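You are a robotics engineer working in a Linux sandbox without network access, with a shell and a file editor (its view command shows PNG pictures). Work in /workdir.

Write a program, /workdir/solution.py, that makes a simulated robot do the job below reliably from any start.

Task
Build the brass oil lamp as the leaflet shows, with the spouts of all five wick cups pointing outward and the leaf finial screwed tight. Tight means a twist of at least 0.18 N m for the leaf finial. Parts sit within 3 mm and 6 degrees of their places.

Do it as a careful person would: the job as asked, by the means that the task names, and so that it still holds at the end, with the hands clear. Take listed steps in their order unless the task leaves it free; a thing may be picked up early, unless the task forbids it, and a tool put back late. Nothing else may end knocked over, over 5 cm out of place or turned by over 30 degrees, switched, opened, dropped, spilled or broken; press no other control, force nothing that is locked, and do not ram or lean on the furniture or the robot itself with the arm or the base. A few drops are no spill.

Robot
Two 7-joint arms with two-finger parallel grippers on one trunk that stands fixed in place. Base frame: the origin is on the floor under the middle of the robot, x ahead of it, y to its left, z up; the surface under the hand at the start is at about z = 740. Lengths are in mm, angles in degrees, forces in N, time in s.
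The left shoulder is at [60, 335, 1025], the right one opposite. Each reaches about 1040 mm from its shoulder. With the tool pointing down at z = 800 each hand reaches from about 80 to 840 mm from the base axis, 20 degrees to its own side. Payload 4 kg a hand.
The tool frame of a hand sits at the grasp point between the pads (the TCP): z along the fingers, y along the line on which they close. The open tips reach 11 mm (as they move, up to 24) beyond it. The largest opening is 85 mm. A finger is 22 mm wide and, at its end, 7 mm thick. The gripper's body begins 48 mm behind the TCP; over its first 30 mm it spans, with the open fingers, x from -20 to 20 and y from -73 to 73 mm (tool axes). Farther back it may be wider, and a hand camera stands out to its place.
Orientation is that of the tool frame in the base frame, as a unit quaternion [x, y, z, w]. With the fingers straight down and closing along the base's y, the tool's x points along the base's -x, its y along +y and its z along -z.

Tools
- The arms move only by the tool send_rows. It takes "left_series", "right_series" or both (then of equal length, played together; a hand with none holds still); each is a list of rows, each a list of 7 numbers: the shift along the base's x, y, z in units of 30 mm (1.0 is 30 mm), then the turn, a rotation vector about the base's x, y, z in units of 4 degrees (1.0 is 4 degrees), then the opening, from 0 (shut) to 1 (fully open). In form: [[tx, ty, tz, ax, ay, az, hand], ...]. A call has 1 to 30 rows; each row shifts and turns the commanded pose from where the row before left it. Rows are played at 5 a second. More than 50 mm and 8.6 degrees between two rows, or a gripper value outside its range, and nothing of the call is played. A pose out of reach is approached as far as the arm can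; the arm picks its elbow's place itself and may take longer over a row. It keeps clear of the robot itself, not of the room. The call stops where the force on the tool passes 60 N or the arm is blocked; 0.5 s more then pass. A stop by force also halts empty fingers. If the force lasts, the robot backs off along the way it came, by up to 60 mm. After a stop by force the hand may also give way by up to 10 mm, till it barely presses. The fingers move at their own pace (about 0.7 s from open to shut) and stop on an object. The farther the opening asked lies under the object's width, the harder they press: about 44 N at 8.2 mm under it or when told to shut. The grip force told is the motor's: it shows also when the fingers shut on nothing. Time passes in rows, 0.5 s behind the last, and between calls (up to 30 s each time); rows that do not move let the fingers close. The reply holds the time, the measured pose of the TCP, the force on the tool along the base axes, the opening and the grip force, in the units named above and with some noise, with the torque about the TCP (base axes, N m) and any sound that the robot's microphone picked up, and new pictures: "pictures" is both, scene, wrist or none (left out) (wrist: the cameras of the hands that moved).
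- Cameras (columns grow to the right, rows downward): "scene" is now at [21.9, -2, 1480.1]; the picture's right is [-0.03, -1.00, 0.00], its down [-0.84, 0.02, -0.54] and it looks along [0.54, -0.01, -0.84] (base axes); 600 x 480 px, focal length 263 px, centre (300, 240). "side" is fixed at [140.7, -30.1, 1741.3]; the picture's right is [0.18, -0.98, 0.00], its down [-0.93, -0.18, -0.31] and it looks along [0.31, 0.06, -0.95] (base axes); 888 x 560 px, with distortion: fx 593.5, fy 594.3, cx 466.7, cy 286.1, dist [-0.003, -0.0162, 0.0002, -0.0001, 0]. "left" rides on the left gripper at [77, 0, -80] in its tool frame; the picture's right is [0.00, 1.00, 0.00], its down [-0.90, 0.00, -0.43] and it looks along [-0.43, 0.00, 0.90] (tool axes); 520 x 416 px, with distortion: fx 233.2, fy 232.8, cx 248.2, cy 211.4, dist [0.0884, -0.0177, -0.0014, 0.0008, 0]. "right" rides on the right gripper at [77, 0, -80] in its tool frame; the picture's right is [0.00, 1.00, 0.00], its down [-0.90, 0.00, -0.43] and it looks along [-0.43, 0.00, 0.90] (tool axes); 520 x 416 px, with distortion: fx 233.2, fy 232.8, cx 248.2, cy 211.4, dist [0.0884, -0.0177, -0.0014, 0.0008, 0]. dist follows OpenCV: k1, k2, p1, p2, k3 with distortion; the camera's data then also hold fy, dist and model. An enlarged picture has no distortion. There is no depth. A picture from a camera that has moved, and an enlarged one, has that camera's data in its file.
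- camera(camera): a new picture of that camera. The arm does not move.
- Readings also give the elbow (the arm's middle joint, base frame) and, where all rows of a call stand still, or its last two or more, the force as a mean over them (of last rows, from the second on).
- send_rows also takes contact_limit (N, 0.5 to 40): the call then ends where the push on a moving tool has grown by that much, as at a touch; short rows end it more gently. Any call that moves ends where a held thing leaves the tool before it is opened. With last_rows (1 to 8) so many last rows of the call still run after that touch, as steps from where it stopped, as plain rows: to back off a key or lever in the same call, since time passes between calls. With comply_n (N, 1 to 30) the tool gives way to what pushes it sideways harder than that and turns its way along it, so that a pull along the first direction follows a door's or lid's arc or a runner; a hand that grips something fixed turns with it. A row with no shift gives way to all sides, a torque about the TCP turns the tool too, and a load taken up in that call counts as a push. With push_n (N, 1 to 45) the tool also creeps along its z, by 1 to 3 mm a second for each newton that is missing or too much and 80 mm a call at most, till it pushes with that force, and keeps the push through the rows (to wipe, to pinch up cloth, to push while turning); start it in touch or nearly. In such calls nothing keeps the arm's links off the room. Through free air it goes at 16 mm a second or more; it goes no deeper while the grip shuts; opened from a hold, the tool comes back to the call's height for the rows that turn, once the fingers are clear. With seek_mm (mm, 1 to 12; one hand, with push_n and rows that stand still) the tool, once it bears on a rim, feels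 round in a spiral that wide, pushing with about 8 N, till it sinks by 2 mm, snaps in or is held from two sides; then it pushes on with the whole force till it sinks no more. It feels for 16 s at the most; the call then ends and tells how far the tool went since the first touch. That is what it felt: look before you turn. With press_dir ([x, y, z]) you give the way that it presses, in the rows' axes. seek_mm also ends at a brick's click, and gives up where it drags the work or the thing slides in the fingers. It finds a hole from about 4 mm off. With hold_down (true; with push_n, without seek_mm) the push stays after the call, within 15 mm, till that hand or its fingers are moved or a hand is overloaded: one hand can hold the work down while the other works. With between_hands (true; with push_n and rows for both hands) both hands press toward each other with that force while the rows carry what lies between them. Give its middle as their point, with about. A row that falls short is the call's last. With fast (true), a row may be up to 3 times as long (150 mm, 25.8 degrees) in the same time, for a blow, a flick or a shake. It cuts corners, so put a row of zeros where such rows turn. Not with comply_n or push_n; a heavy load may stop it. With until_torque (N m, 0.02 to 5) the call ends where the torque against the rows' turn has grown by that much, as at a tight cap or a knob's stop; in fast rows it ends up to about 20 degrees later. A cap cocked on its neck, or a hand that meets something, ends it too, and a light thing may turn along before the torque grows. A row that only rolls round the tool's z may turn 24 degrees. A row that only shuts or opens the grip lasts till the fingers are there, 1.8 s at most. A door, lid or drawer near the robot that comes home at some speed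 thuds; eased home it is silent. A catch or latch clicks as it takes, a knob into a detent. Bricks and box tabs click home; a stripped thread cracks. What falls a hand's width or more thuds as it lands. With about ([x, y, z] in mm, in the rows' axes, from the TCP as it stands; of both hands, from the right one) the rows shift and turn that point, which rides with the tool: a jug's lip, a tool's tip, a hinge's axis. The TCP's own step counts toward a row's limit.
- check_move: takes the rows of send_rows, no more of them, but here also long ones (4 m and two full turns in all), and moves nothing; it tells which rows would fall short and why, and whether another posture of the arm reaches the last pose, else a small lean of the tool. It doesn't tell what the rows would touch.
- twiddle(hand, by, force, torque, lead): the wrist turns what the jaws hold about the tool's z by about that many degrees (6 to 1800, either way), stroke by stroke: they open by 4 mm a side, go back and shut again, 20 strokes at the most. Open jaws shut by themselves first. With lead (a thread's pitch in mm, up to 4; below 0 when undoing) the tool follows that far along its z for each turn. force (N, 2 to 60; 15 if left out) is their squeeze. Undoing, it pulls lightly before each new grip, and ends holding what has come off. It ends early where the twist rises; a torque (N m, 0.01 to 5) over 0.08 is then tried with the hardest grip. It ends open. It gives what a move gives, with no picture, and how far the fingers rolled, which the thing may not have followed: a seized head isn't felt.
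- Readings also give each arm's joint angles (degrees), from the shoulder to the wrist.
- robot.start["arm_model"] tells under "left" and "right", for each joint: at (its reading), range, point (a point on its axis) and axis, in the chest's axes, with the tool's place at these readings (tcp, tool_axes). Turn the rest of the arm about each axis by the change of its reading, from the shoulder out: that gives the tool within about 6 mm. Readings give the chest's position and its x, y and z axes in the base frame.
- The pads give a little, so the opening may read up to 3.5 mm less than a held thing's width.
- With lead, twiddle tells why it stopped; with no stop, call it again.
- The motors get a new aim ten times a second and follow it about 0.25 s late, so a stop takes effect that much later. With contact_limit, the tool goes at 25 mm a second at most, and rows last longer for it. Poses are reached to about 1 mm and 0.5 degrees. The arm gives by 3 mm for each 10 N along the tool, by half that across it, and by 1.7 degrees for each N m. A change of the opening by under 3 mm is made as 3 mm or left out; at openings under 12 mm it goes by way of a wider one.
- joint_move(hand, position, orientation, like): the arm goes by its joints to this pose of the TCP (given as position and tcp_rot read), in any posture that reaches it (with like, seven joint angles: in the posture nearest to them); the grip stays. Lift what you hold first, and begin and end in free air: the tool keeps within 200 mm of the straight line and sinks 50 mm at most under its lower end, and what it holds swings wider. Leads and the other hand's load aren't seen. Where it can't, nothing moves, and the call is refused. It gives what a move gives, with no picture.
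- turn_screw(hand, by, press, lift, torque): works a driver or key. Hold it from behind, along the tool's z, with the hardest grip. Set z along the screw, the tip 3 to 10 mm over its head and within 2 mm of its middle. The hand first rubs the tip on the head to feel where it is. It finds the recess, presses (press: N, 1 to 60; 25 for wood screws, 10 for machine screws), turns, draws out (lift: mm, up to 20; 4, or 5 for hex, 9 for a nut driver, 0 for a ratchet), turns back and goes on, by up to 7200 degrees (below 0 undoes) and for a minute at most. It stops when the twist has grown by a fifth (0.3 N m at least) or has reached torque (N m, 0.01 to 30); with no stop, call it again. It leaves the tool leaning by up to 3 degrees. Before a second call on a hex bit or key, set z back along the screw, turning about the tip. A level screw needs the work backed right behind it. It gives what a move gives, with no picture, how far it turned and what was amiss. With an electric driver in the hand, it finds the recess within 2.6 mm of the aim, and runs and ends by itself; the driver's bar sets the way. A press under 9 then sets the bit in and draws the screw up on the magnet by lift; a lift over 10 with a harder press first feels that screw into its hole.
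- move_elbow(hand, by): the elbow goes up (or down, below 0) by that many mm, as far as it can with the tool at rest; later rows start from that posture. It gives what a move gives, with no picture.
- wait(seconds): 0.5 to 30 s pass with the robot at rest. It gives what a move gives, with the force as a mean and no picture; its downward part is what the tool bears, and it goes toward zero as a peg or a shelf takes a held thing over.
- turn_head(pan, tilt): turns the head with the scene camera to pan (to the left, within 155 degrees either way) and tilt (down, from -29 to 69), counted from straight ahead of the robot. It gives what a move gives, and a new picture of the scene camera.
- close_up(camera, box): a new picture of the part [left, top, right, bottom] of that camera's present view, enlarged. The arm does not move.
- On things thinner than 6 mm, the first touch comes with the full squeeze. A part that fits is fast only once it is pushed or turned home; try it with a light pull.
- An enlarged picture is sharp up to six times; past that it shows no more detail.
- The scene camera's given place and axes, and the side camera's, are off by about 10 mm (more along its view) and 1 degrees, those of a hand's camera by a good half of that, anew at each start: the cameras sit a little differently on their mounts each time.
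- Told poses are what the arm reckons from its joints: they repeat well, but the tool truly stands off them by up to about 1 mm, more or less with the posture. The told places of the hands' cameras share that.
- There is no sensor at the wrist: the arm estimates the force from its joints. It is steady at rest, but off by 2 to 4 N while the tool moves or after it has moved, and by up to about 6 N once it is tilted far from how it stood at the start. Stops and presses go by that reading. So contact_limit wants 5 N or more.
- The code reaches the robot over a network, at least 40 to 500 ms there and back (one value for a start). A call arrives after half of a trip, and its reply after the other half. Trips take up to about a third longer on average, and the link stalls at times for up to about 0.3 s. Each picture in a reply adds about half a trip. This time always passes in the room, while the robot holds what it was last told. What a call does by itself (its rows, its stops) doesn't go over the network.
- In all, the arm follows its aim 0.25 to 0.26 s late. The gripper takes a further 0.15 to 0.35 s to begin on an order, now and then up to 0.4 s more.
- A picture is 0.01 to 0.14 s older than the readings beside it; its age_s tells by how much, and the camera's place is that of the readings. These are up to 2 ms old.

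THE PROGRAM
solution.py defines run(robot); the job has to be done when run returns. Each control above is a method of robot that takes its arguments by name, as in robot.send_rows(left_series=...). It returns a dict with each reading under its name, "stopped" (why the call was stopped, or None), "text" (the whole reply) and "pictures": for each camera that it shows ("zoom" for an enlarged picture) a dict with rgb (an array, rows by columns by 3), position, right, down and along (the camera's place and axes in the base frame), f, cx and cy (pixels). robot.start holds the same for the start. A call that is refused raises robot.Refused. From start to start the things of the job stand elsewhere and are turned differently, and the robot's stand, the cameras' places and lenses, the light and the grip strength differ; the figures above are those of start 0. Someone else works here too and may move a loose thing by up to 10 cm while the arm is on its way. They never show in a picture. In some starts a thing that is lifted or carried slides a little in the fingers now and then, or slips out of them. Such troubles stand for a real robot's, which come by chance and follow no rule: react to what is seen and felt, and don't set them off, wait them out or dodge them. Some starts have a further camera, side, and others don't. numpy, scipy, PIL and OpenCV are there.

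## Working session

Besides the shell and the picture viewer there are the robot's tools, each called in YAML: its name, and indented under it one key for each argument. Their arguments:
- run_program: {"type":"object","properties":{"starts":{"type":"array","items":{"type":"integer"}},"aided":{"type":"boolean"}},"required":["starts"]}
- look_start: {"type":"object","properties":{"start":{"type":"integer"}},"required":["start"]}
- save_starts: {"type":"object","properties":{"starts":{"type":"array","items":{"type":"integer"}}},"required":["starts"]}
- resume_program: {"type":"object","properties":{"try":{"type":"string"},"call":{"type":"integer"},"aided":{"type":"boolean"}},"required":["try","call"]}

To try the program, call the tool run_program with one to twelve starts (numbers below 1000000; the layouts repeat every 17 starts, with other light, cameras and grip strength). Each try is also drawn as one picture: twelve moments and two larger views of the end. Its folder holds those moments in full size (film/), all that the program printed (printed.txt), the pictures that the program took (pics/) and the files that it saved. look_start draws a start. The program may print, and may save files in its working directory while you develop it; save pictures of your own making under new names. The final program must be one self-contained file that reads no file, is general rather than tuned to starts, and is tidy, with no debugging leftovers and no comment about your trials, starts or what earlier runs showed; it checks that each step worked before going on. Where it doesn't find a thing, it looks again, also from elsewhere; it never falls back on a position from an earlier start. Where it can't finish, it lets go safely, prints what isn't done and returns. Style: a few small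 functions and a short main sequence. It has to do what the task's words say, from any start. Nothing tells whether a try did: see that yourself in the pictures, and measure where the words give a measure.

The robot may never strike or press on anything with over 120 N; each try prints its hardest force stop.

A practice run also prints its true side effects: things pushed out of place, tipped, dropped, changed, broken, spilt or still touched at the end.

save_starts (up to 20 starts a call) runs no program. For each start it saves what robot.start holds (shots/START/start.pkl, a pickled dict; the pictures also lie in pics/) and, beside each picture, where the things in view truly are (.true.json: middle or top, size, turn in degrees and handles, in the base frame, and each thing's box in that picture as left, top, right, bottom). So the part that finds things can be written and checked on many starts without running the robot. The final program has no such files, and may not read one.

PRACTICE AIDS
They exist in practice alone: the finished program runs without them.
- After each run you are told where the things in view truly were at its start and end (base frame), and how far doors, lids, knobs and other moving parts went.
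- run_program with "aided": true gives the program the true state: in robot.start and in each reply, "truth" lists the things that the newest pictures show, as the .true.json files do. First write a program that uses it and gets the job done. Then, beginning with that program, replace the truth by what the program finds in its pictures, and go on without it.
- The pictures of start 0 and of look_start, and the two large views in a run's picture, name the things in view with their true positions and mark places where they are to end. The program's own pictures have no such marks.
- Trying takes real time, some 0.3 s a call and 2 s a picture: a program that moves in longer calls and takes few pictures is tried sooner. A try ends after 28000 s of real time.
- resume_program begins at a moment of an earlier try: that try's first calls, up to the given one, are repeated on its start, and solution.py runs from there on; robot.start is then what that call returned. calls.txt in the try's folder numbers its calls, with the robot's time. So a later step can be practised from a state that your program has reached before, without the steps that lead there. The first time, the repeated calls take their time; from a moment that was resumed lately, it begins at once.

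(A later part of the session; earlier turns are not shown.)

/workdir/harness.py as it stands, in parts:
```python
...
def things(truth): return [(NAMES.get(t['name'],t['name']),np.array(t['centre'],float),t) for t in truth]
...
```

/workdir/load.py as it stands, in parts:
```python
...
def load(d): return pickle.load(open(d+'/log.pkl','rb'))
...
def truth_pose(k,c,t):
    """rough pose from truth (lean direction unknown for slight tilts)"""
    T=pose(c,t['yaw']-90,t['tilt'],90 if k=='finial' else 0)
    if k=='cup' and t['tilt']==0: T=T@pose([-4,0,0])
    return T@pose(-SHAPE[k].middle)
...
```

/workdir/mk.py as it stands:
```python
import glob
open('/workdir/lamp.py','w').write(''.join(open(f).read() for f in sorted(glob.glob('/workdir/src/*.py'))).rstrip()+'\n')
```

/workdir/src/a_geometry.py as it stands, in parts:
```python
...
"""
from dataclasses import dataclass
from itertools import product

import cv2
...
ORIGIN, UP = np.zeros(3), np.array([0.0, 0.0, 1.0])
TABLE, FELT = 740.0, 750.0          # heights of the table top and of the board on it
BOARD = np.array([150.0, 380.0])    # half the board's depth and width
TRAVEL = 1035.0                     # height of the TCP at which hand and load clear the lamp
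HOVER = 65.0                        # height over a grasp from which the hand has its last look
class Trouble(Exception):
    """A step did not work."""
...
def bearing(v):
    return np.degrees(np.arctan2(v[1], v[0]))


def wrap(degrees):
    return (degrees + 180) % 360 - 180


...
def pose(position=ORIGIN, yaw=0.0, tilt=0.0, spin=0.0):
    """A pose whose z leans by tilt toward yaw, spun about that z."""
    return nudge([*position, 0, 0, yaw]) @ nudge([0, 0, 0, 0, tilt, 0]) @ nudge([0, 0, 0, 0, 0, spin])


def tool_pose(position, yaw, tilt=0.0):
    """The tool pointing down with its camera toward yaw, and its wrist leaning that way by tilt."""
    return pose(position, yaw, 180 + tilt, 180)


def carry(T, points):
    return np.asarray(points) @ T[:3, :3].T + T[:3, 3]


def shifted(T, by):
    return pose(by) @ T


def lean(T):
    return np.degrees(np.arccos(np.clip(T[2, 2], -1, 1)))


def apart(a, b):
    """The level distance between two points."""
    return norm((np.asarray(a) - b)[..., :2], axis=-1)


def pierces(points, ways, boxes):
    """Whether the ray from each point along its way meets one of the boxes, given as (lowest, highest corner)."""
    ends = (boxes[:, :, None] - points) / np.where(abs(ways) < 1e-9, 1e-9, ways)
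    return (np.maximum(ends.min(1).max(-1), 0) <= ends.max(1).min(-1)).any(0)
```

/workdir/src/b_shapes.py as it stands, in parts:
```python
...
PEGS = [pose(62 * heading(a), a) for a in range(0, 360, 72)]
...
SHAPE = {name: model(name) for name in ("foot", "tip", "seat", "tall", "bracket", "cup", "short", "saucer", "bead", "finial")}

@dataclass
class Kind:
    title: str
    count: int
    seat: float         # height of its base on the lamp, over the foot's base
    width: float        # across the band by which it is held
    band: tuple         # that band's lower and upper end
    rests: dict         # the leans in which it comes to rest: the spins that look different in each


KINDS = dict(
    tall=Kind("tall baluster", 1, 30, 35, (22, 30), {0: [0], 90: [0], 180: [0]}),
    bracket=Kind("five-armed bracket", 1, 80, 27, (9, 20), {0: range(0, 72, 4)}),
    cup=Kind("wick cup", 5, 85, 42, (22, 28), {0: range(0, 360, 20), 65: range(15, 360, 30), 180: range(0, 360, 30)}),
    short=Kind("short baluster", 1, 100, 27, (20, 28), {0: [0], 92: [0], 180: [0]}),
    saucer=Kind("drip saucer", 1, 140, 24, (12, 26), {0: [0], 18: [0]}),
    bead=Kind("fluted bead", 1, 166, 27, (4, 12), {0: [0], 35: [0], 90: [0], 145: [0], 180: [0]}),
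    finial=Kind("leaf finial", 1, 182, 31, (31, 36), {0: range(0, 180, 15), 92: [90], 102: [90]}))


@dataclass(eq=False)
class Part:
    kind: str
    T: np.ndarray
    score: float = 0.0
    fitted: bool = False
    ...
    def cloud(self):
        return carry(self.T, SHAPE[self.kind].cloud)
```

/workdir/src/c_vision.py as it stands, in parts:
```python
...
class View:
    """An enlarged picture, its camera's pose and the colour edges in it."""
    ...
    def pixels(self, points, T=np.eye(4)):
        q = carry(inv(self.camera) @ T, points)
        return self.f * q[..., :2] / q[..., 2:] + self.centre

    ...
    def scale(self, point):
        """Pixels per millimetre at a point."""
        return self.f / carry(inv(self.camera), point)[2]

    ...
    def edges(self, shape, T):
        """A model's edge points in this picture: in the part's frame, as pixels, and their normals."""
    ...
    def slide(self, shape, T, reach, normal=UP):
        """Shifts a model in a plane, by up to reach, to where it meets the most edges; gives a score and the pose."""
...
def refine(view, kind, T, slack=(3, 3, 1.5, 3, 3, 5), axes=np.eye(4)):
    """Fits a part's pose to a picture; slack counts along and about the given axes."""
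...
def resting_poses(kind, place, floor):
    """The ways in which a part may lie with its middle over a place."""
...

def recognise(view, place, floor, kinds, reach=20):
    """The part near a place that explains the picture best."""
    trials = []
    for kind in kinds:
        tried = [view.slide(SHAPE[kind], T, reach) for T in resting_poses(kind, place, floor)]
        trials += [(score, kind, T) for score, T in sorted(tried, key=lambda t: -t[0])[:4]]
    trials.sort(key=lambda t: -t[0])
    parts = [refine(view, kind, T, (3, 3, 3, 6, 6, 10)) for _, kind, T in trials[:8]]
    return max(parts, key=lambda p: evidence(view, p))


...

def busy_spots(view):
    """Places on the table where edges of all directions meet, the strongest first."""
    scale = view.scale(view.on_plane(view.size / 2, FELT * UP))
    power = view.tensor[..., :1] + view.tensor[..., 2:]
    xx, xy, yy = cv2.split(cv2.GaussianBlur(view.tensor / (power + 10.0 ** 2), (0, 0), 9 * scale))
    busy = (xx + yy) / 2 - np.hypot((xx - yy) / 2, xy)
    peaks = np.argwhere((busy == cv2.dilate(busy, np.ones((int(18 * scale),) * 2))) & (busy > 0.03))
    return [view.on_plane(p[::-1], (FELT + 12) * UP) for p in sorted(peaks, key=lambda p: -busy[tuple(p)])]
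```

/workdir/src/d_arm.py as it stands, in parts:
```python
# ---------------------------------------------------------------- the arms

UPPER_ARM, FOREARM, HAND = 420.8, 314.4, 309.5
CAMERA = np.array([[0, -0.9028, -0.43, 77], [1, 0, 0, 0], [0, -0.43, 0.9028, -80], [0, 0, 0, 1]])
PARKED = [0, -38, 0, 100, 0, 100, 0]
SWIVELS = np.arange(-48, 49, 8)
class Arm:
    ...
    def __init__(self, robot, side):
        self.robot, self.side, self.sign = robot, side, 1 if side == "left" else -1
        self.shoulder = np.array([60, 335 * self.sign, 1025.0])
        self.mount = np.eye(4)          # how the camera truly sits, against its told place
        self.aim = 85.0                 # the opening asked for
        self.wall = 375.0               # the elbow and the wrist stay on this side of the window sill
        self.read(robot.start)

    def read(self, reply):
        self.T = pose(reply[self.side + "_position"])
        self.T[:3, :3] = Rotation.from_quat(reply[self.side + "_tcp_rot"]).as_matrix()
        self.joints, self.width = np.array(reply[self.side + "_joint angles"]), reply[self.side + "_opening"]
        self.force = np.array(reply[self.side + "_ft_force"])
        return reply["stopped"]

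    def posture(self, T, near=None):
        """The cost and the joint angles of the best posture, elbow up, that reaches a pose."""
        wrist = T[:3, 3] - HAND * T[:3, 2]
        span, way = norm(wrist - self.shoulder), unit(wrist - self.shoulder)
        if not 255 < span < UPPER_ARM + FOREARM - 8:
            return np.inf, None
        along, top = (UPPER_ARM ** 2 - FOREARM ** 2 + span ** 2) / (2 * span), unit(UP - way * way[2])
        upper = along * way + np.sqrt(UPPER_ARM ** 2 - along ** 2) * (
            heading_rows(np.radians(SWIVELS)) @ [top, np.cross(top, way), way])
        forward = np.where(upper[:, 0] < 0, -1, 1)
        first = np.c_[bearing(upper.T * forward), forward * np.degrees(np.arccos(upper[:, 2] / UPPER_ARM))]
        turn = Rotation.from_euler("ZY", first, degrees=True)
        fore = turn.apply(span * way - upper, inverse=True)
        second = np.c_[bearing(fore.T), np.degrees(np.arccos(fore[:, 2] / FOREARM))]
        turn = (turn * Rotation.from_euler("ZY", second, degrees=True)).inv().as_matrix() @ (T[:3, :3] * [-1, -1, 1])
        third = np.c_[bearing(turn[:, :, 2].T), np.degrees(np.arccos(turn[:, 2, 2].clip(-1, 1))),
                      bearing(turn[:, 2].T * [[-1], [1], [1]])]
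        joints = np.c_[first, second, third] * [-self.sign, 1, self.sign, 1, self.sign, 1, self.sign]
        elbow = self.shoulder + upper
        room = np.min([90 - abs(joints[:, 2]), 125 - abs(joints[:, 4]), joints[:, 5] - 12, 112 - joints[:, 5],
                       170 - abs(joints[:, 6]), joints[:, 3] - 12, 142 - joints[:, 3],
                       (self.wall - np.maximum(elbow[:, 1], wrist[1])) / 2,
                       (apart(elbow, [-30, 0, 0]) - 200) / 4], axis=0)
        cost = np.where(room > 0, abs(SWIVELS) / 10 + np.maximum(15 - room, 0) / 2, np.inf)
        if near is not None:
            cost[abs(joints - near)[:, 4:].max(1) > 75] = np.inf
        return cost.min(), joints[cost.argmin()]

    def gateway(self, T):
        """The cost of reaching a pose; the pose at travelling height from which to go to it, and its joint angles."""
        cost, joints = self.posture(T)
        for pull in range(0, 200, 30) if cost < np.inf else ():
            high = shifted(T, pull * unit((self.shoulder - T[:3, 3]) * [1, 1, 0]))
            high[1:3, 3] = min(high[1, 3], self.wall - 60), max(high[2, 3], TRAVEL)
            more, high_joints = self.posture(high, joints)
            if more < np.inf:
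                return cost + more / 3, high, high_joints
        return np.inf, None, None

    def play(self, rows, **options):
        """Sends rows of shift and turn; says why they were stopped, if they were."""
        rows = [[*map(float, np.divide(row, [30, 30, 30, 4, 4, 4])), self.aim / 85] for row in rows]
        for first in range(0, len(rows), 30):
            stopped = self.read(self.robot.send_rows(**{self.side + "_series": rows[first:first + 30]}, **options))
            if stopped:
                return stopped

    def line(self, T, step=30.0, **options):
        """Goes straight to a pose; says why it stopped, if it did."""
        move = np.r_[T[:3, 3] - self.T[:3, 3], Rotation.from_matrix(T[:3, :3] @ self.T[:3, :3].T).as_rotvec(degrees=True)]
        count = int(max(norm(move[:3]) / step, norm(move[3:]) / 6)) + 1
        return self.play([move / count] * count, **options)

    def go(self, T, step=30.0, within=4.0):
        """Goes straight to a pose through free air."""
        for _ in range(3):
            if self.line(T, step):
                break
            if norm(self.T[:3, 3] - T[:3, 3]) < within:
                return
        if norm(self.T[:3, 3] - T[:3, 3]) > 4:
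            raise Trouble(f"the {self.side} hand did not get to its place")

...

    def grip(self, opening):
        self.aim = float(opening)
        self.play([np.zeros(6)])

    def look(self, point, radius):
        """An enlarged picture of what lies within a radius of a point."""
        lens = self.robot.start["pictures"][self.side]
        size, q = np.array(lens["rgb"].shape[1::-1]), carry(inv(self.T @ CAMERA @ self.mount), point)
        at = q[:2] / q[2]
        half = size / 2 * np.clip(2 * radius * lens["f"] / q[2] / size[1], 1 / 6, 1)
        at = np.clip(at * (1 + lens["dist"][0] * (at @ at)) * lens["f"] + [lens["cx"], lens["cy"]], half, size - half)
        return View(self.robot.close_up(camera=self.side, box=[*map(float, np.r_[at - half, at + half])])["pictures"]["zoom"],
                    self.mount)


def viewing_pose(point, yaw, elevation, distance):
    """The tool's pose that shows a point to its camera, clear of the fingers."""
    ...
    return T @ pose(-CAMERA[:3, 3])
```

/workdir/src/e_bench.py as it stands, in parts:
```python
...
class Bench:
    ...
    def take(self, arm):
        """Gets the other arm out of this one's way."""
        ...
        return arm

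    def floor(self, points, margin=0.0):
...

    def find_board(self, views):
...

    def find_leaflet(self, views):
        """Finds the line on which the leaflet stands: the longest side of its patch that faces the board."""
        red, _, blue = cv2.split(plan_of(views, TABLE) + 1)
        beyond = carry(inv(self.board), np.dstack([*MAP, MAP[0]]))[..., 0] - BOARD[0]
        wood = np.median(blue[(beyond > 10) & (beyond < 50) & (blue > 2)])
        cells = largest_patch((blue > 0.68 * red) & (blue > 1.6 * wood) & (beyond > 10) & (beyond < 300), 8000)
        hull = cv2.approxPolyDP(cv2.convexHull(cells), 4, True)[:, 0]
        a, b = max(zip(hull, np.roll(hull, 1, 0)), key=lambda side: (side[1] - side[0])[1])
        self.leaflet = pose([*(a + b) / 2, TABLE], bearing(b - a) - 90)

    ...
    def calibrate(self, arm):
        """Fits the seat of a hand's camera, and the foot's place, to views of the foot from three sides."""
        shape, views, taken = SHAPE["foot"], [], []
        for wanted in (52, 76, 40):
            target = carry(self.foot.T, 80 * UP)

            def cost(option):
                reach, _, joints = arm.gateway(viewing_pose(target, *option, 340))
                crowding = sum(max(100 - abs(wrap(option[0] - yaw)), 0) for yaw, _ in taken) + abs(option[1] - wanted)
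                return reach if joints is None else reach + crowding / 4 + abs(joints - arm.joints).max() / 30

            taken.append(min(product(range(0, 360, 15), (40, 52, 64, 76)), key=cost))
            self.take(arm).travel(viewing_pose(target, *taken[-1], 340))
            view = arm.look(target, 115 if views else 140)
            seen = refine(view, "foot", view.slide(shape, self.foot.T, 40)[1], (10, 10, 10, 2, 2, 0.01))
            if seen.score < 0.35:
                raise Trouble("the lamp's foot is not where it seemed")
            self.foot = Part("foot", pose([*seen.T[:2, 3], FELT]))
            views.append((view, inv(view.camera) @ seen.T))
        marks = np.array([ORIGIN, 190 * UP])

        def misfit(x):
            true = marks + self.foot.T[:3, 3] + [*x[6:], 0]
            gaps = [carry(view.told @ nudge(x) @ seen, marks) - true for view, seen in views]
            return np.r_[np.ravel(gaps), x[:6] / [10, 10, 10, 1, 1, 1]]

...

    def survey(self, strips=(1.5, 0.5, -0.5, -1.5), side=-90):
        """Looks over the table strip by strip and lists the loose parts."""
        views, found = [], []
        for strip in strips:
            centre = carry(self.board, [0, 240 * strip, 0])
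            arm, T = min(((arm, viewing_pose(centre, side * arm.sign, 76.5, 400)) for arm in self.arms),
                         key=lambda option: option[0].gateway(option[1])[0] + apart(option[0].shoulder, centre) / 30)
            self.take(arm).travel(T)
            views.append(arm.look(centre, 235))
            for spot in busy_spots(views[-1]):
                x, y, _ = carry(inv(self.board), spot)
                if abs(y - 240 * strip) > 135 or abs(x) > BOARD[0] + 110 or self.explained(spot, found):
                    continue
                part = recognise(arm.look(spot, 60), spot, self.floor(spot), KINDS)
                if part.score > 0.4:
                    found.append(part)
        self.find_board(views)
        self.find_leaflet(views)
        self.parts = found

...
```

```bash
cd /workdir; python3 - <<'E'
s=open('src/a_geometry.py').read()
s=s.replace("from dataclasses import dataclass\n","from dataclasses import dataclass\nfrom functools import lru_cache\n")
s=s.replace('''    return np.asarray(points) @ T[:3, :3].T + T[:3, 3]
''','''    return np.asarray(points) @ T[:3, :3].T + T[:3, 3]


def offset(T, other):
    """The shift and the rotation vector that lead from one pose to another."""
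    return np.r_[other[:3, 3] - T[:3, 3], Rotation.from_matrix(other[:3, :3] @ T[:3, :3].T).as_rotvec(degrees=True)]


def close_to(T, other, distance, angle):
    move = offset(T, other)
    return norm(move[:3]) < distance and norm(move[3:]) < angle
''')
open('src/a_geometry.py','w').write(s)

s=open('src/b_shapes.py').read()
a=s.index("@dataclass\nclass Kind"); b=s.index("@dataclass(eq=False)")
s=s[:a]+'''@dataclass
class Kind:
    title: str
    count: int
    seat: float         # height of its base on the lamp, over the foot's base
    holds: list         # where it can be held: the camera's sides, the width, the ends of that band, its middle's x
    rests: dict         # the leans in which it comes to rest: the spins that look different in each


ROUND = range(0, 360, 15)
BESIDE_SPOUT = [*range(-40, 41, 10), *range(140, 221, 10)]
KINDS = dict(
    foot=Kind("lamp foot", 0, 0, [(ROUND, 8, 165, 180, 0)], {0: [0]}),
    tall=Kind("tall baluster", 1, 30, [(ROUND, 35, 19, 29, 0)], {0: [0], 90: [0], 180: [0]}),
    bracket=Kind("five-armed bracket", 1, 80, [(ROUND, 27, 10, 20, 0)], {0: range(0, 72, 4)}),
    cup=Kind("wick cup", 5, 85, [(BESIDE_SPOUT, 42, 25, 28, 0), (range(90, 360, 180), 50, 25, 28, 4)],
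             {0: range(0, 360, 20), 65: range(15, 360, 30), 180: range(0, 360, 30)}),
    short=Kind("short baluster", 1, 100, [(ROUND, 27, 20, 29, 0)], {0: [0], 92: [0], 180: [0]}),
    saucer=Kind("drip saucer", 1, 140, [(ROUND, 24, 12, 26, 0)], {0: [0], 18: [0]}),
    bead=Kind("fluted bead", 1, 166, [(ROUND, 27, 4, 12, 0)], {0: [0], 35: [0], 90: [0], 145: [0], 180: [0]}),
    finial=Kind("leaf finial", 1, 182, [((0, 180), 5, 30, 44, 0), ((90, 270), 30, 29, 36, 0)],
                {0: range(0, 180, 15), 92: [90], 102: [90]}))


'''+s[b:]
open('src/b_shapes.py','w').write(s)

s=open('src/c_vision.py').read()
a=s.index("def recognise("); b=s.index("def busy_spots")
s=s[:a]+'''def recognise(view, place, floor, kinds):
    """The part near a place that explains the picture best."""
    trials = []
    for kind in kinds:
        tried = [view.slide(SHAPE[kind], T, max(20, SHAPE[kind].radius / 2)) for T in resting_poses(kind, place, floor)]
        trials += [(score, kind, T) for score, T in sorted(tried, key=lambda t: -t[0])[:4]]
    trials.sort(key=lambda t: -t[0])
    parts = [refine(view, kind, T, (3, 3, 3, 6, 6, 10)) for _, kind, T in trials[:8]]
    return max(parts, key=lambda p: evidence(view, p))


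def evidence(view, part):
    """A part's score, weighted a little by how much of the picture it explains."""
    return part.score * (len(view.edges(SHAPE[part.kind], part.T)[0]) * SHAPE[part.kind].step / 300) ** 0.25


'''+s[b:]
s=s.replace("(busy > 0.03)","(busy > 0.1)")
open('src/c_vision.py','w').write(s)

s=open('src/d_arm.py').read()
s=s.replace("""                       (apart(elbow, [-30, 0, 0]) - 200) / 4], axis=0)
""","""                       (np.minimum(apart(elbow, MAST), apart(wrist, MAST)) - 190) / 4,
                       np.full(len(joints), apart(wrist, [150, -self.shoulder[1], 0]) - 230) / 4], axis=0)
""")
s=s.replace("PARKED = [","MAST = np.array([-30.0, 0, 0])          # the pole that bears the head\nPARKED = [")
s=s.replace("* [-self.sign, 1, self.sign, 1, self.sign, 1, self.sign]","* self.senses")
s=s.replace("        self.mount = np.eye(4) ","        self.senses = np.array([-self.sign, 1, self.sign, 1, self.sign, 1, self.sign])\n        self.mount = np.eye(4) ")
s=s.replace("""    def gateway(self, T):""",'''    def tool_at(self, joints):
        turns, T = joints * self.senses, pose(self.shoulder)
        for yaw, bend, length in zip(turns[::2], turns[1::2], (UPPER_ARM, FOREARM, HAND)):
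            T = T @ pose(yaw=yaw, tilt=bend) @ pose(length * UP)
        return T @ pose(spin=turns[6] + 180)

    def gateway(self, T):''')
s=s.replace("""        move = np.r_[T[:3, 3] - self.T[:3, 3], Rotation.from_matrix(T[:3, :3] @ self.T[:3, :3].T).as_rotvec(degrees=True)]
""","""        move = offset(self.T, T)
""")
a=s.index("    def go(self"); b=s.index("    def grip(self")
s=s[:a]+'''    def sink(self, height, step, limit=10):
        """Goes straight down to a height, or until the tool meets something; says whether it did."""
        drop = self.T[2, 3] - height
        count = int(drop / step) + 1
        return drop > 0 and self.play([[0, 0, -drop / count, 0, 0, 0]] * count, contact_limit=limit)

    def go(self, T, step=30.0, within=4.0):
        """Goes straight to a pose through free air."""
        for _ in range(3):
            stopped = self.line(T, step)
            if stopped or close_to(self.T, T, within, within):
                break
        if not close_to(self.T, T, 4, 4):
            raise Trouble(f"the {self.side} hand did not get to its place: {stopped}")

    def rise(self):
        if self.T[2, 3] < TRAVEL - 10:
            high = self.gateway(self.T)[1]
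            self.line(shifted(self.T, UP * (TRAVEL - self.T[2, 3])) if high is None else high)

    def swing(self, T, joints, halvings=2):
        """Goes to a pose by the joints; in halves where the tool would sink on the way or the move is refused."""
        between = (self.joints + joints) / 2
        sag, stopped = TRAVEL - self.tool_at(between)[2, 3], "it found no way"
        if sag < 20 or not halvings:
            try:
                stopped = self.read(self.robot.joint_move(
                    hand=self.side, position=T[:3, 3].tolist(), like=[float(j) for j in joints],
                    orientation=Rotation.from_matrix(T[:3, :3]).as_quat().tolist()))
                halvings = 0
            except self.robot.Refused:
                pass
        if halvings:
            between[1] -= np.degrees(max(sag, 0) / max(apart(self.tool_at(between)[:3, 3], self.shoulder), 200))
            self.swing(self.tool_at(between), between, halvings - 1)
            self.swing(T, joints, halvings - 1)
        elif stopped:
            raise Trouble(f"the {self.side} arm could not swing: {stopped}")

    def travel(self, T):
        """Goes to a pose by way of the free air over the lamp."""
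        _, high, joints = self.gateway(T)
        if high is None:
            raise Trouble(f"a place is out of the {self.side} arm's reach")
        self.rise()
        self.swing(high, joints)
        if not close_to(high, T, 0.5, 0.5):
            self.go(T)

    @property
    def parked(self):
        return abs(self.joints - PARKED).max() < 15

    def park(self):
        if not self.parked:
            self.rise()
            self.swing(self.tool_at(PARKED), PARKED)

'''+s[b:]
s=s.replace("PARKED = [0, -38, 0, 100, 0, 100, 0]","PARKED = np.array([0, -38, 0, 100, 0, 100, 0])")
s=s.replace("""        return View(self.robot.close_up(camera=self.side, box=[*map(float, np.r_[at - half, at + half])])["pictures"]["zoom"],
                    self.mount)
""","""        reply = self.robot.close_up(camera=self.side, box=[*map(float, np.r_[at - half, at + half])])
        view = View(reply["pictures"]["zoom"], self.mount)
        view.fingers = self.T, hand_boxes(self.width - 3, self.width)[:6]
        return view
""")
s=s.replace("# ---------------------------------------------------------------- the arms\n",'''# ---------------------------------------------------------------- the hand

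def fingertips(opening):
    """How far the fingers reach beyond the TCP."""
    return np.sqrt(57 ** 2 - (opening / 2 - 5) ** 2) - 32.5


def hand_boxes(width, opening):
    """Boxes round the fingers as they close from an opening to a width, then round the palm, camera and wrist."""
    inner, outer, tip = width / 2 + 0.7, opening / 2, fingertips(width)
    finger = np.array([[[-11, inner, -20], [11, outer + 7.5, tip]],
                       [[-13, inner, -20], [13, outer + 14, tip - 16]],
                       [[-20, inner, -48], [20, outer + 32, tip - 36]]])
    body = [[[-21, -outer - 32, -90], [21, outer + 32, -47]], [[-40, -48, -150], [40, 48, -76]],
            [[20, -50, -190], [103, 50, -67]], [[-50, -50, -340], [50, 50, -150]]]
    return np.vstack([finger, np.sort(finger * [1, -1, 1], axis=1), body])


@dataclass
class Grasp:
    cost: float
    G: np.ndarray       # the tool's pose in the part's frame
    width: float
    family: tuple       # shared by grasps that differ only in where the pads lie

    @property
    def opening(self):
        return self.width + 14

    @property
    def boxes(self):
        return hand_boxes(self.width, self.opening)


@lru_cache(None)
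def grasps(kind):
    """The ways to hold a part across its axis, the soundest first."""
    found = []
    for rank, (sides, width, low, high, x) in enumerate(KINDS[kind].holds):
        band, boxes = np.outer(np.linspace(low, high, 5), UP), hand_boxes(width, width + 14)
        tilts = [0] if width < 6 else np.outer([0, 12, 24, 33, 45, 57, 68, 80, 90, 102, 114, 124, 135], [1, -1]).ravel()[1:]
        for tilt, aside, depth in product(tilts, (0, -6, 6), (1, 3, 5, 7, 9, 12)):
            G = tool_pose(band[2], 0, tilt) @ pose([aside, 0, depth - fingertips(width)])
            across, _, along = carry(inv(G), band).T
            bearing_share = np.clip(np.minimum(11 - abs(across), fingertips(width) - along) / 5, 0, 1).mean()
            cost = 12 * (1 - bearing_share) + abs(aside) / 6 + abs(depth - 9) / 10 + 5 * rank
            for side in sides if bearing_share > 0.4 else ():
                grasp = Grasp(cost + (kind == "cup") * abs(wrap(2 * side)) / 40, pose([x, 0, 0], side) @ G, width, (side, tilt))
                if not pierces(carry(inv(grasp.G), SHAPE[kind].cloud[::2]), UP, boxes).any():
                    found.append(grasp)
    return sorted(found, key=lambda grasp: grasp.cost)


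# ---------------------------------------------------------------- the arms
''')
open('src/d_arm.py','w').write(s)

s=open('src/e_bench.py').read()
s=s.replace("        self.leaflet = pose([*(a + b) / 2, TABLE], bearing(b - a) - 90)","        self.leaflet = inv(self.board) @ pose([*(a + b) / 2, TABLE], bearing(b - a) - 90)")
s=s.replace("target = carry(self.foot.T, 80 * UP)","target = carry(self.foot.T, 90 * UP)").replace("115 if views else 140","135 if views else 150")
a=s.index("    def survey(self")
s=s[:a]+'''    def missing(self):
        return [kind for kind in KINDS if sum(part.kind == kind for part in self.parts) < KINDS[kind].count]

    def scan(self, strip, side):
        """Looks at a strip of the table from above and adds the loose parts in it to the list."""
        centre = carry(self.board, [0, 240 * strip, 0])
        options = [(arm, viewing_pose(centre, side * arm.sign + turn, 76.5, 400), turn)
                   for arm in self.arms for turn in (0, -20, 20, 180)]
        arm, T, _ = min(options, key=lambda o: o[0].gateway(o[1])[0] + apart(o[0].shoulder, centre) / 30 + abs(o[2]) / 4)
        self.take(arm).travel(T)
        view = arm.look(centre, 235)
        for spot in busy_spots(view):
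            x, y, _ = carry(inv(self.board), spot)
            known = view.pixels(np.vstack([part.cloud for part in [self.foot] + self.parts if part.fitted or part.score > 0.55]))
            if abs(y - 240 * strip) < 140 and abs(x) < BOARD[0] + 130 and apart(known, view.pixels(spot)).min() > 7 * view.scale(spot):
                self.note(recognise(arm.look(spot, 65), spot, self.floor(spot), list(KINDS)[1:]))
        return view

    def note(self, new):
        """Lists a part, unless a likelier one takes its room or there are enough likelier ones of its kind."""
        kept = [part for part in self.parts if part.fitted]
        for part in sorted([part for part in self.parts + [new] if not part.fitted], key=lambda part: -part.score):
            crowded = any(norm(other.cloud - part.middle, axis=1).min() < 9 for other in kept)
            if part.score > 0.42 and not crowded and sum(other.kind == part.kind for other in kept) < KINDS[part.kind].count:
                kept.append(part)
        self.parts = kept

    def survey(self):
        """Lists the loose parts afresh; while some are missing, looks again from elsewhere."""
        self.parts = [part for part in self.parts if part.fitted]
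        self.find_board([self.scan(strip, -90) for strip in (1.5, 0.5, -0.5, -1.5)])
        for strip, side in [(strip, 90) for strip in (-2, -1, 0, 1, 1.8)] + [(strip, 0) for strip in (1.5, 0.5, -0.5, -1.5)]:
            if self.missing():
                self.scan(strip, side)
'''
s=s.replace('Part("foot", pose([*seen.T[:2, 3], FELT]))','Part("foot", pose([*seen.T[:2, 3], FELT]), fitted=True)')
open('src/e_bench.py','w').write(s)
E
cat > src/f_plan.py <<'E'
# ---------------------------------------------------------------- planning

SEAT, UPRIGHT, LYING = range(3)         # where a move may take a part, the best first
PLINTH = np.array([[x, y, 875] for x in (60, 90, 120, 150) for y in range(-480, 481, 25)])
LEAFLET = np.array([[0.36 * z, y, z] for y in range(-225, 226, 15) for z in range(0, 271, 15)])
CORNERS = np.array(list(product((0, 1), repeat=3)), bool)


@dataclass
class Move:
    cost: float
    arm: Arm
    part: Part
    grasp: Grasp
    goal: int
    target: np.ndarray


class Planner(Bench):
    """Chooses the arm, the grasp and the place for each move."""

    def __init__(self, robot):
        super().__init__(robot)
        self.failed = []                # tool poses that came to nothing

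    def obstacles(self, but):
        edge = [[x, y, -2] for x in (-150, 150) for y in range(-380, 381, 8)]
        edge += [[x, y, -2] for y in (-380, 380) for x in range(-150, 151, 8)]
        return np.vstack([part.cloud[::2] for part in [self.foot] + self.parts if part is not but]
                         + [PLINTH, carry(self.board @ self.leaflet, LEAFLET), carry(self.board, edge)])

    def clears_room(self, poses, boxes):
        """Which tool poses keep the hand over the table and off the wall."""
        corners = np.where(CORNERS, boxes[:, 1:], boxes[:, :1]).reshape(-1, 3)
        clear = (poses[:, 2, 2] < -0.25) & (abs(poses[:, 2, 1]) < 0.5)
        points = corners @ poses[clear, :3, :3].transpose(0, 2, 1) + poses[clear, None, :3, 3]
        clear[clear] = ((points[..., 2] > self.floor(points, 2) + 1.5) & (points[..., 1] < self.arms[0].wall + 90)).all(1)
        return clear

    def access(self, arm, T, boxes, points):
        """The cost of going down to a tool pose, by the arm's posture and by how near the hand comes to the points."""
        cost, high, _ = arm.gateway(T)
        if high is None:
            return np.inf
        hover, points = shifted(T, HOVER * UP), points[apart(points, T[:3, 3]) < 360]
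        if apart(high[:3, 3], T[:3, 3]) > 5:
            slant = (hover - high)[:3, 3] @ T[:3, :3]
            tall = points[points[:, 2] > hover[2, 3] - 70]
            cost += 2 + 30 * pierces(carry(inv(hover), tall), slant, boxes + [[-25], [25]]).any()
        points = carry(inv(T), points)
        for margin, price in ((18, 1), (7, 3), (4, 5), (1.5, np.inf)):
            points = points[pierces(points, -T[2, :3], boxes + [[-margin], [margin]])]
            cost += price * (len(points) > 0)
        return cost + (180 - lean(T)) / 12 + 15 * sum(close_to(T, other, 40, 25) for other in self.failed)

    def spots(self, part):
        """The three best free places on the felt for a part, with their costs."""
        grid = carry(self.board, [[x, y, 0] for x in range(-110, 111, 20) for y in range(-330, 331, 20)])
        others = np.vstack([other.cloud[::6] for other in [self.foot] + self.parts if other is not part])
        room = np.minimum(apart(grid[:, None], others).min(1), apart(grid, self.foot.middle) - 110) - SHAPE[part.kind].radius
        cost = np.maximum(70 - room, 0) / 8 + apart(grid, part.middle) / 200 + np.maximum(330 - grid[:, 0], 0) / 20
        cost += sum(np.maximum(apart(grid, arm.shoulder) - 560, 0) for arm in self.arms) / 25
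        cost[(room < 22) | (apart(grid, part.middle) < 40)] = np.inf
        for _ in range(3):
            if cost.min() < np.inf:
                yield cost.min(), grid[cost.argmin()]
                cost[apart(grid, grid[cost.argmin()]) < 70] = np.inf

    def seats(self, kind):
        if kind != "cup":
            return [self.foot.T @ pose(KINDS[kind].seat * UP, yaw) for yaw in ROUND]
        bracket, = (part for part in self.parts if part.kind == "bracket")
        seats = [shifted(bracket.T @ peg, 5 * UP) for peg in PEGS]
        return [T for T in seats if not any(part.fitted and close_to(part.T, T, 10, 360) for part in self.parts)]

    def targets(self, part, goal):
        """The poses in which a part would reach a goal, with their costs."""
        if goal == SEAT:
            return [(0, T) for T in self.seats(part.kind)]
        if goal == UPRIGHT:
            return [(cost, pose(spot, yaw)) for cost, spot in self.spots(part) for yaw in ROUND]
        turned = len(KINDS[part.kind].holds) == 1
        return [(cost + abs(wrap(bearing(T[:3, 2]) - 180)) / 15, T @ pose(spin=spin)) for cost, spot in self.spots(part)
                for T in resting_poses(part.kind, spot, FELT) if 60 < lean(T) < 120 and T[0, 2] < -0.2
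                for spin in (ROUND if turned else [0])]

    def plan(self, part, goal, targets=None):
        """The cheapest move that takes a part to a goal, or None."""
        targets = targets or self.targets(part, goal)
        if not targets:
            return None
        extras, targets = map(np.array, zip(*targets))
        points, best, tried, known = self.obstacles(part), Move(60, *[None] * 5), set(), {}

        def access(arm, T, grasp):
            key = arm.side, grasp.width, tuple(np.int32(T[:3].ravel() * 7.3 + 1e5))
            if key not in known:
                known[key] = self.access(arm, T, grasp.boxes, points)
            return known[key]

        for grasp in grasps(part.kind):
            if grasp.family in tried or (part.kind == "finial" and goal == SEAT and grasp.width > 6):
                continue
            if not self.clears_room((part.T @ grasp.G)[None], grasp.boxes)[0]:
                continue
            clear = np.flatnonzero(self.clears_room(targets @ grasp.G, grasp.boxes))
            for arm in self.arms if len(clear) else ():
                tried.add(grasp.family)
                cost = grasp.cost + 1.5 * arm.parked + access(arm, part.T @ grasp.G, grasp)
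                for i in clear:
                    if cost + extras[i] < best.cost:
                        total = cost + extras[i] + access(arm, targets[i] @ grasp.G, grasp)
                        if total < best.cost:
                            best = Move(total, arm, part, grasp, goal, targets[i])
        return best if best.arm else None

    def next_move(self, kind):
        """A move toward seating a part of a kind: its own if it has one, else one that takes a neighbour away."""
        loose = sorted((part for part in self.parts if not part.fitted), key=lambda part: apart(part.middle, self.foot.middle))
        wanted = [part for part in loose if part.kind == kind]
        near = [part for part in loose if part.kind != kind and any(apart(part.cloud, w.middle).min() < 90 for w in wanted)]
        options = [(part, goal) for part in wanted for goal in (SEAT, UPRIGHT, LYING)] + list(product(near, (UPRIGHT, LYING)))
        return next(filter(None, (self.plan(*option) for option in options)), None)

    def foot_spot(self):
        """Where the foot would stand well: all on the felt, in reach, and with a free way there."""
        here = self.foot.T[:3, 3]
        grid = here + [[x, y, 0] for x in range(-200, 201, 10) for y in range(-200, 201, 10)]
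        others = np.vstack([part.cloud[::8] for part in self.parts]) - here
        ways = (grid - here)[:, None]
        nearest = np.clip((others * ways).sum(2) / (norm(ways, axis=2) ** 2 + 1e-9), 0, 1)[..., None] * ways
        inside = (BOARD - abs(carry(inv(self.board), grid)[:, :2])).min(1)
        near, far = np.sort([apart(grid, arm.shoulder) for arm in self.arms], axis=0)
        cost = (np.maximum(55 - inside, 0) / 2 + np.maximum(abs(near - 470) - 120, 0) / 3 + np.maximum(far - 660, 0) / 20
                + np.maximum(105 - apart(ways, others).min(1), 0) / 8)
        cost += (apart(grid, here) > 0) * (5 + apart(grid, here) / 30 + 1e3 * (apart(nearest, others).min(1) < 68))
        return grid[cost.argmin()]


E
python3 mk.py; cat > off.py <<'E'
"""offline planner test on the true layouts"""
import os; os.environ['OMP_NUM_THREADS']=os.environ['OPENBLAS_NUM_THREADS']='1'
from load import *
import json,sys,time
class R: pass
def bench(n,cls=None):
    r=R(); r.start=pickle.load(open(f'shots/{n}/start.pkl','rb')); b=(cls or Planner)(r); th={}
    for m in (n,):
        for f in sorted(glob.glob(f'shots/{m}/pics/*.true.json')):
            for t in json.load(open(f))['things']: th[(t['name'],tuple(t['centre']))]=t
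    T=harness.things(th.values())
    for k,c,t in T:
        if k=='board': b.board=pose([*c[:2],750],t['yaw']+90); b.arms[0].wall=c[1]+420
    b.leaflet=pose([230,0,-10])
    for k,c,t in T:
        if k=='leaflet': b.leaflet=inv(b.board)@pose([*c[:2],740],t['yaw']+90)@pose([-96,0,0])
        elif k=='foot': b.foot=Part('foot',pose([*c[:2],750]),1,True)
        elif k!='board':
            P=truth_pose(k,c,t)
            if k=='cup' and t['tilt']>40:
                P=pose(c,np.random.uniform(0,360),65,np.random.uniform(0,360))@pose(-SHAPE[k].middle)
            if k=='bracket': P=pose([*c[:2],750],t['yaw']+90)
            if k=='cup' and t['tilt']==0: P[2,3]-=1
            if t['tilt']>10: cl=carry(P,SHAPE[k].cloud); P=shifted(P,-UP*(cl[:,2]-b.floor(cl,-3)).min())
            b.parts.append(Part(k,P,1))
    for a in b.arms: a.joints=PARKED.copy()
    return b
def tilt(T): return np.degrees(np.arctan2(T[2,0]*-1,-T[2,2]))
def show(m): return f"{m.part.kind}:{m.arm.side[0]}{'SUL'[m.goal]}({tilt(m.part.T@m.grasp.G):.0f},{tilt(m.target@m.grasp.G):.0f})c{m.cost:.0f}"
def sim(n):
    np.random.seed(n); b=bench(n); t0=time.time(); s=b.foot_spot(); out=[f'L{n} foot {(s-b.foot.T[:3,3])[:2]}']
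    if apart(s,b.foot.middle)>1:
        m=b.plan(b.foot,UPRIGHT,[(0,pose(s))]); out.append(show(m) if m else 'NOFOOT'); b.foot.T=pose(s)
    for kind in list(KINDS)[1:]:
        for i in range(KINDS[kind].count):
            for _ in range(4):
                m=b.next_move(kind)
                if m is None: out.append('NONE '+kind); break
                out.append(show(m)); m.part.T=m.target
                for a in b.arms: a.joints=PARKED+(a is m.arm)*50
                if m.goal==SEAT: m.part.fitted=True; break
            else: out.append('LOOP')
    return ' '.join(out)+f' {time.time()-t0:.0f}s'
if __name__=='__main__':
    import multiprocessing as mp
    t0=time.time(); print({k:len(grasps(k)) for k in KINDS},time.time()-t0)
    for o in mp.Pool(2).imap(sim,[int(a) for a in sys.argv[1:]] or range(17)): print(o,flush=True)
E
python3 off.py
```

```text
{'foot': 8352, 'tall': 8664, 'bracket': 2033, 'cup': 7500, 'short': 8344, 'saucer': 4074, 'bead': 9000, 'finial': 786} 17.31380319595337
L0 foot [30. 50.] NOFOOT NONE tall NONE bracket NONE cup NONE cup NONE cup NONE cup NONE cup NONE short NONE saucer NONE bead NONE finial 156s
L1 foot [ 30. -20.] NOFOOT NONE tall NONE bracket NONE cup NONE cup NONE cup NONE cup NONE cup NONE short NONE saucer NONE bead NONE finial 79s
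L2 foot [ 50. -10.] NOFOOT NONE tall NONE bracket NONE cup NONE cup NONE cup NONE cup NONE cup NONE short NONE saucer NONE bead NONE finial 115s
L3 foot [0. 0.] NONE tall NONE bracket NONE cup NONE cup NONE cup NONE cup NONE cup NONE short NONE saucer NONE bead NONE finial 111s
L4 foot [0. 0.] NONE tall NONE bracket NONE cup NONE cup NONE cup NONE cup NONE cup NONE short NONE saucer NONE bead NONE finial 118s
L5 foot [0. 0.] NONE tall NONE bracket NONE cup NONE cup NONE cup NONE cup NONE cup NONE short NONE saucer NONE bead NONE finial 107s
L6 foot [50.  0.] NOFOOT NONE tall NONE bracket NONE cup NONE cup NONE cup NONE cup NONE cup NONE short NONE saucer NONE bead NONE finial 103s
L7 foot [0. 0.] NONE tall NONE bracket NONE cup NONE cup NONE cup NONE cup NONE cup NONE short NONE saucer NONE bead NONE finial 96s
L8 foot [-120.   60.] NOFOOT NONE tall NONE bracket NONE cup NONE cup NONE cup NONE cup NONE cup NONE short NONE saucer NONE bead NONE finial 118s
Still running in the background as job /tmp/bash_jobs.1000/3914551812ca (pid 3063).
```

```bash
kill -- -$(cat /tmp/bash_jobs.1000/3914551812ca/pid) 2>/dev/null; cd /workdir; python3 -c "print(float('inf')*False)"; python3 - <<'E'
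s=open('src/f_plan.py').read()
s=s.replace("            cost += price * (len(points) > 0)\n","            cost += price if len(points) else 0\n")
open('src/f_plan.py','w').write(s)
E
python3 mk.py; timeout 500 python3 off.py 0 1 2 3
```

```text
nan
{'foot': 8352, 'tall': 8664, 'bracket': 2033, 'cup': 7500, 'short': 8344, 'saucer': 4074, 'bead': 9000, 'finial': 786} 16.16472053527832
L0 foot [30. 50.] foot:lU(-0,-0)c2 tall:lS(33,33)c9 bracket:lS(33,33)c13 cup:lS(-0,-0)c2 cup:lS(-0,-0)c2 cup:lS(-0,-0)c1 cup:rS(-0,-0)c5 cup:rS(-0,-0)c4 short:lL(10,10)c9 short:rU(24,-68)c32 short:rS(33,33)c6 saucer:rS(-0,-0)c5 bead:rS(-0,-0)c13 finial:rU(35,-68)c32 finial:rS(-0,-0)c3 27s
L1 foot [ 30. -20.] foot:lU(-0,-0)c2 tall:lS(33,33)c8 bracket:lS(33,33)c12 cup:rS(7,-57)c30 cup:rS(-0,-0)c2 cup:rL(25,26)c21 cup:rU(-4,-68)c26 cup:lS(-0,-0)c3 cup:rS(-0,-0)c2 cup:lS(-0,-0)c6 short:rS(33,33)c8 saucer:rS(-0,-0)c4 bead:lS(-10,-45)c22 finial:rL(1,10)c14 finial:rL(10,10)c11 finial:rL(10,10)c10 finial:rL(10,10)c11 LOOP 27s
L2 foot [ 50. -10.] foot:lU(-0,-0)c2 tall:lS(33,33)c8 bracket:lS(33,33)c14 cup:lS(-12,-12)c3 cup:lS(-0,-0)c6 cup:lS(-0,-0)c2 cup:rS(-0,-0)c4 cup:lS(-0,-0)c5 short:lS(35,-57)c15 saucer:lS(-0,-0)c5 NONE bead finial:lU(-46,45)c30 finial:lS(-0,-0)c1 20s
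L3 foot [0. 0.] tall:lS(33,33)c9 bracket:lS(33,33)c11 cup:rS(-0,-0)c4 cup:lS(-0,-0)c2 cup:rS(-0,-0)c5 cup:lS(-0,-0)c8 cup:lS(-0,-0)c6 short:lS(33,33)c6 saucer:lS(-0,-0)c4 bead:lS(-0,-0)c16 NONE finial 21s
```

```bash
cd /workdir; ls; wc -l src/*.py
```

```text
__pycache__
ba.py
cal0.pkl
data0.pkl
dev.py
draw.py
fit0.py
harness.py
lamp.py
load.py
mk.py
mkset.py
mont.py
off.py
pics
rectv.py
ref.pkl
ref.py
ref2.py
ref3.py
res.pkl
runs
set.pkl
shots
solution.py
src
start0
t.py
t1.py
t2.out
t2.py
tab.py
vis.py
   95 src/a_geometry.py
  156 src/b_shapes.py
  168 src/c_vision.py
  222 src/d_arm.py
  148 src/e_bench.py
  139 src/f_plan.py
  928 total
```

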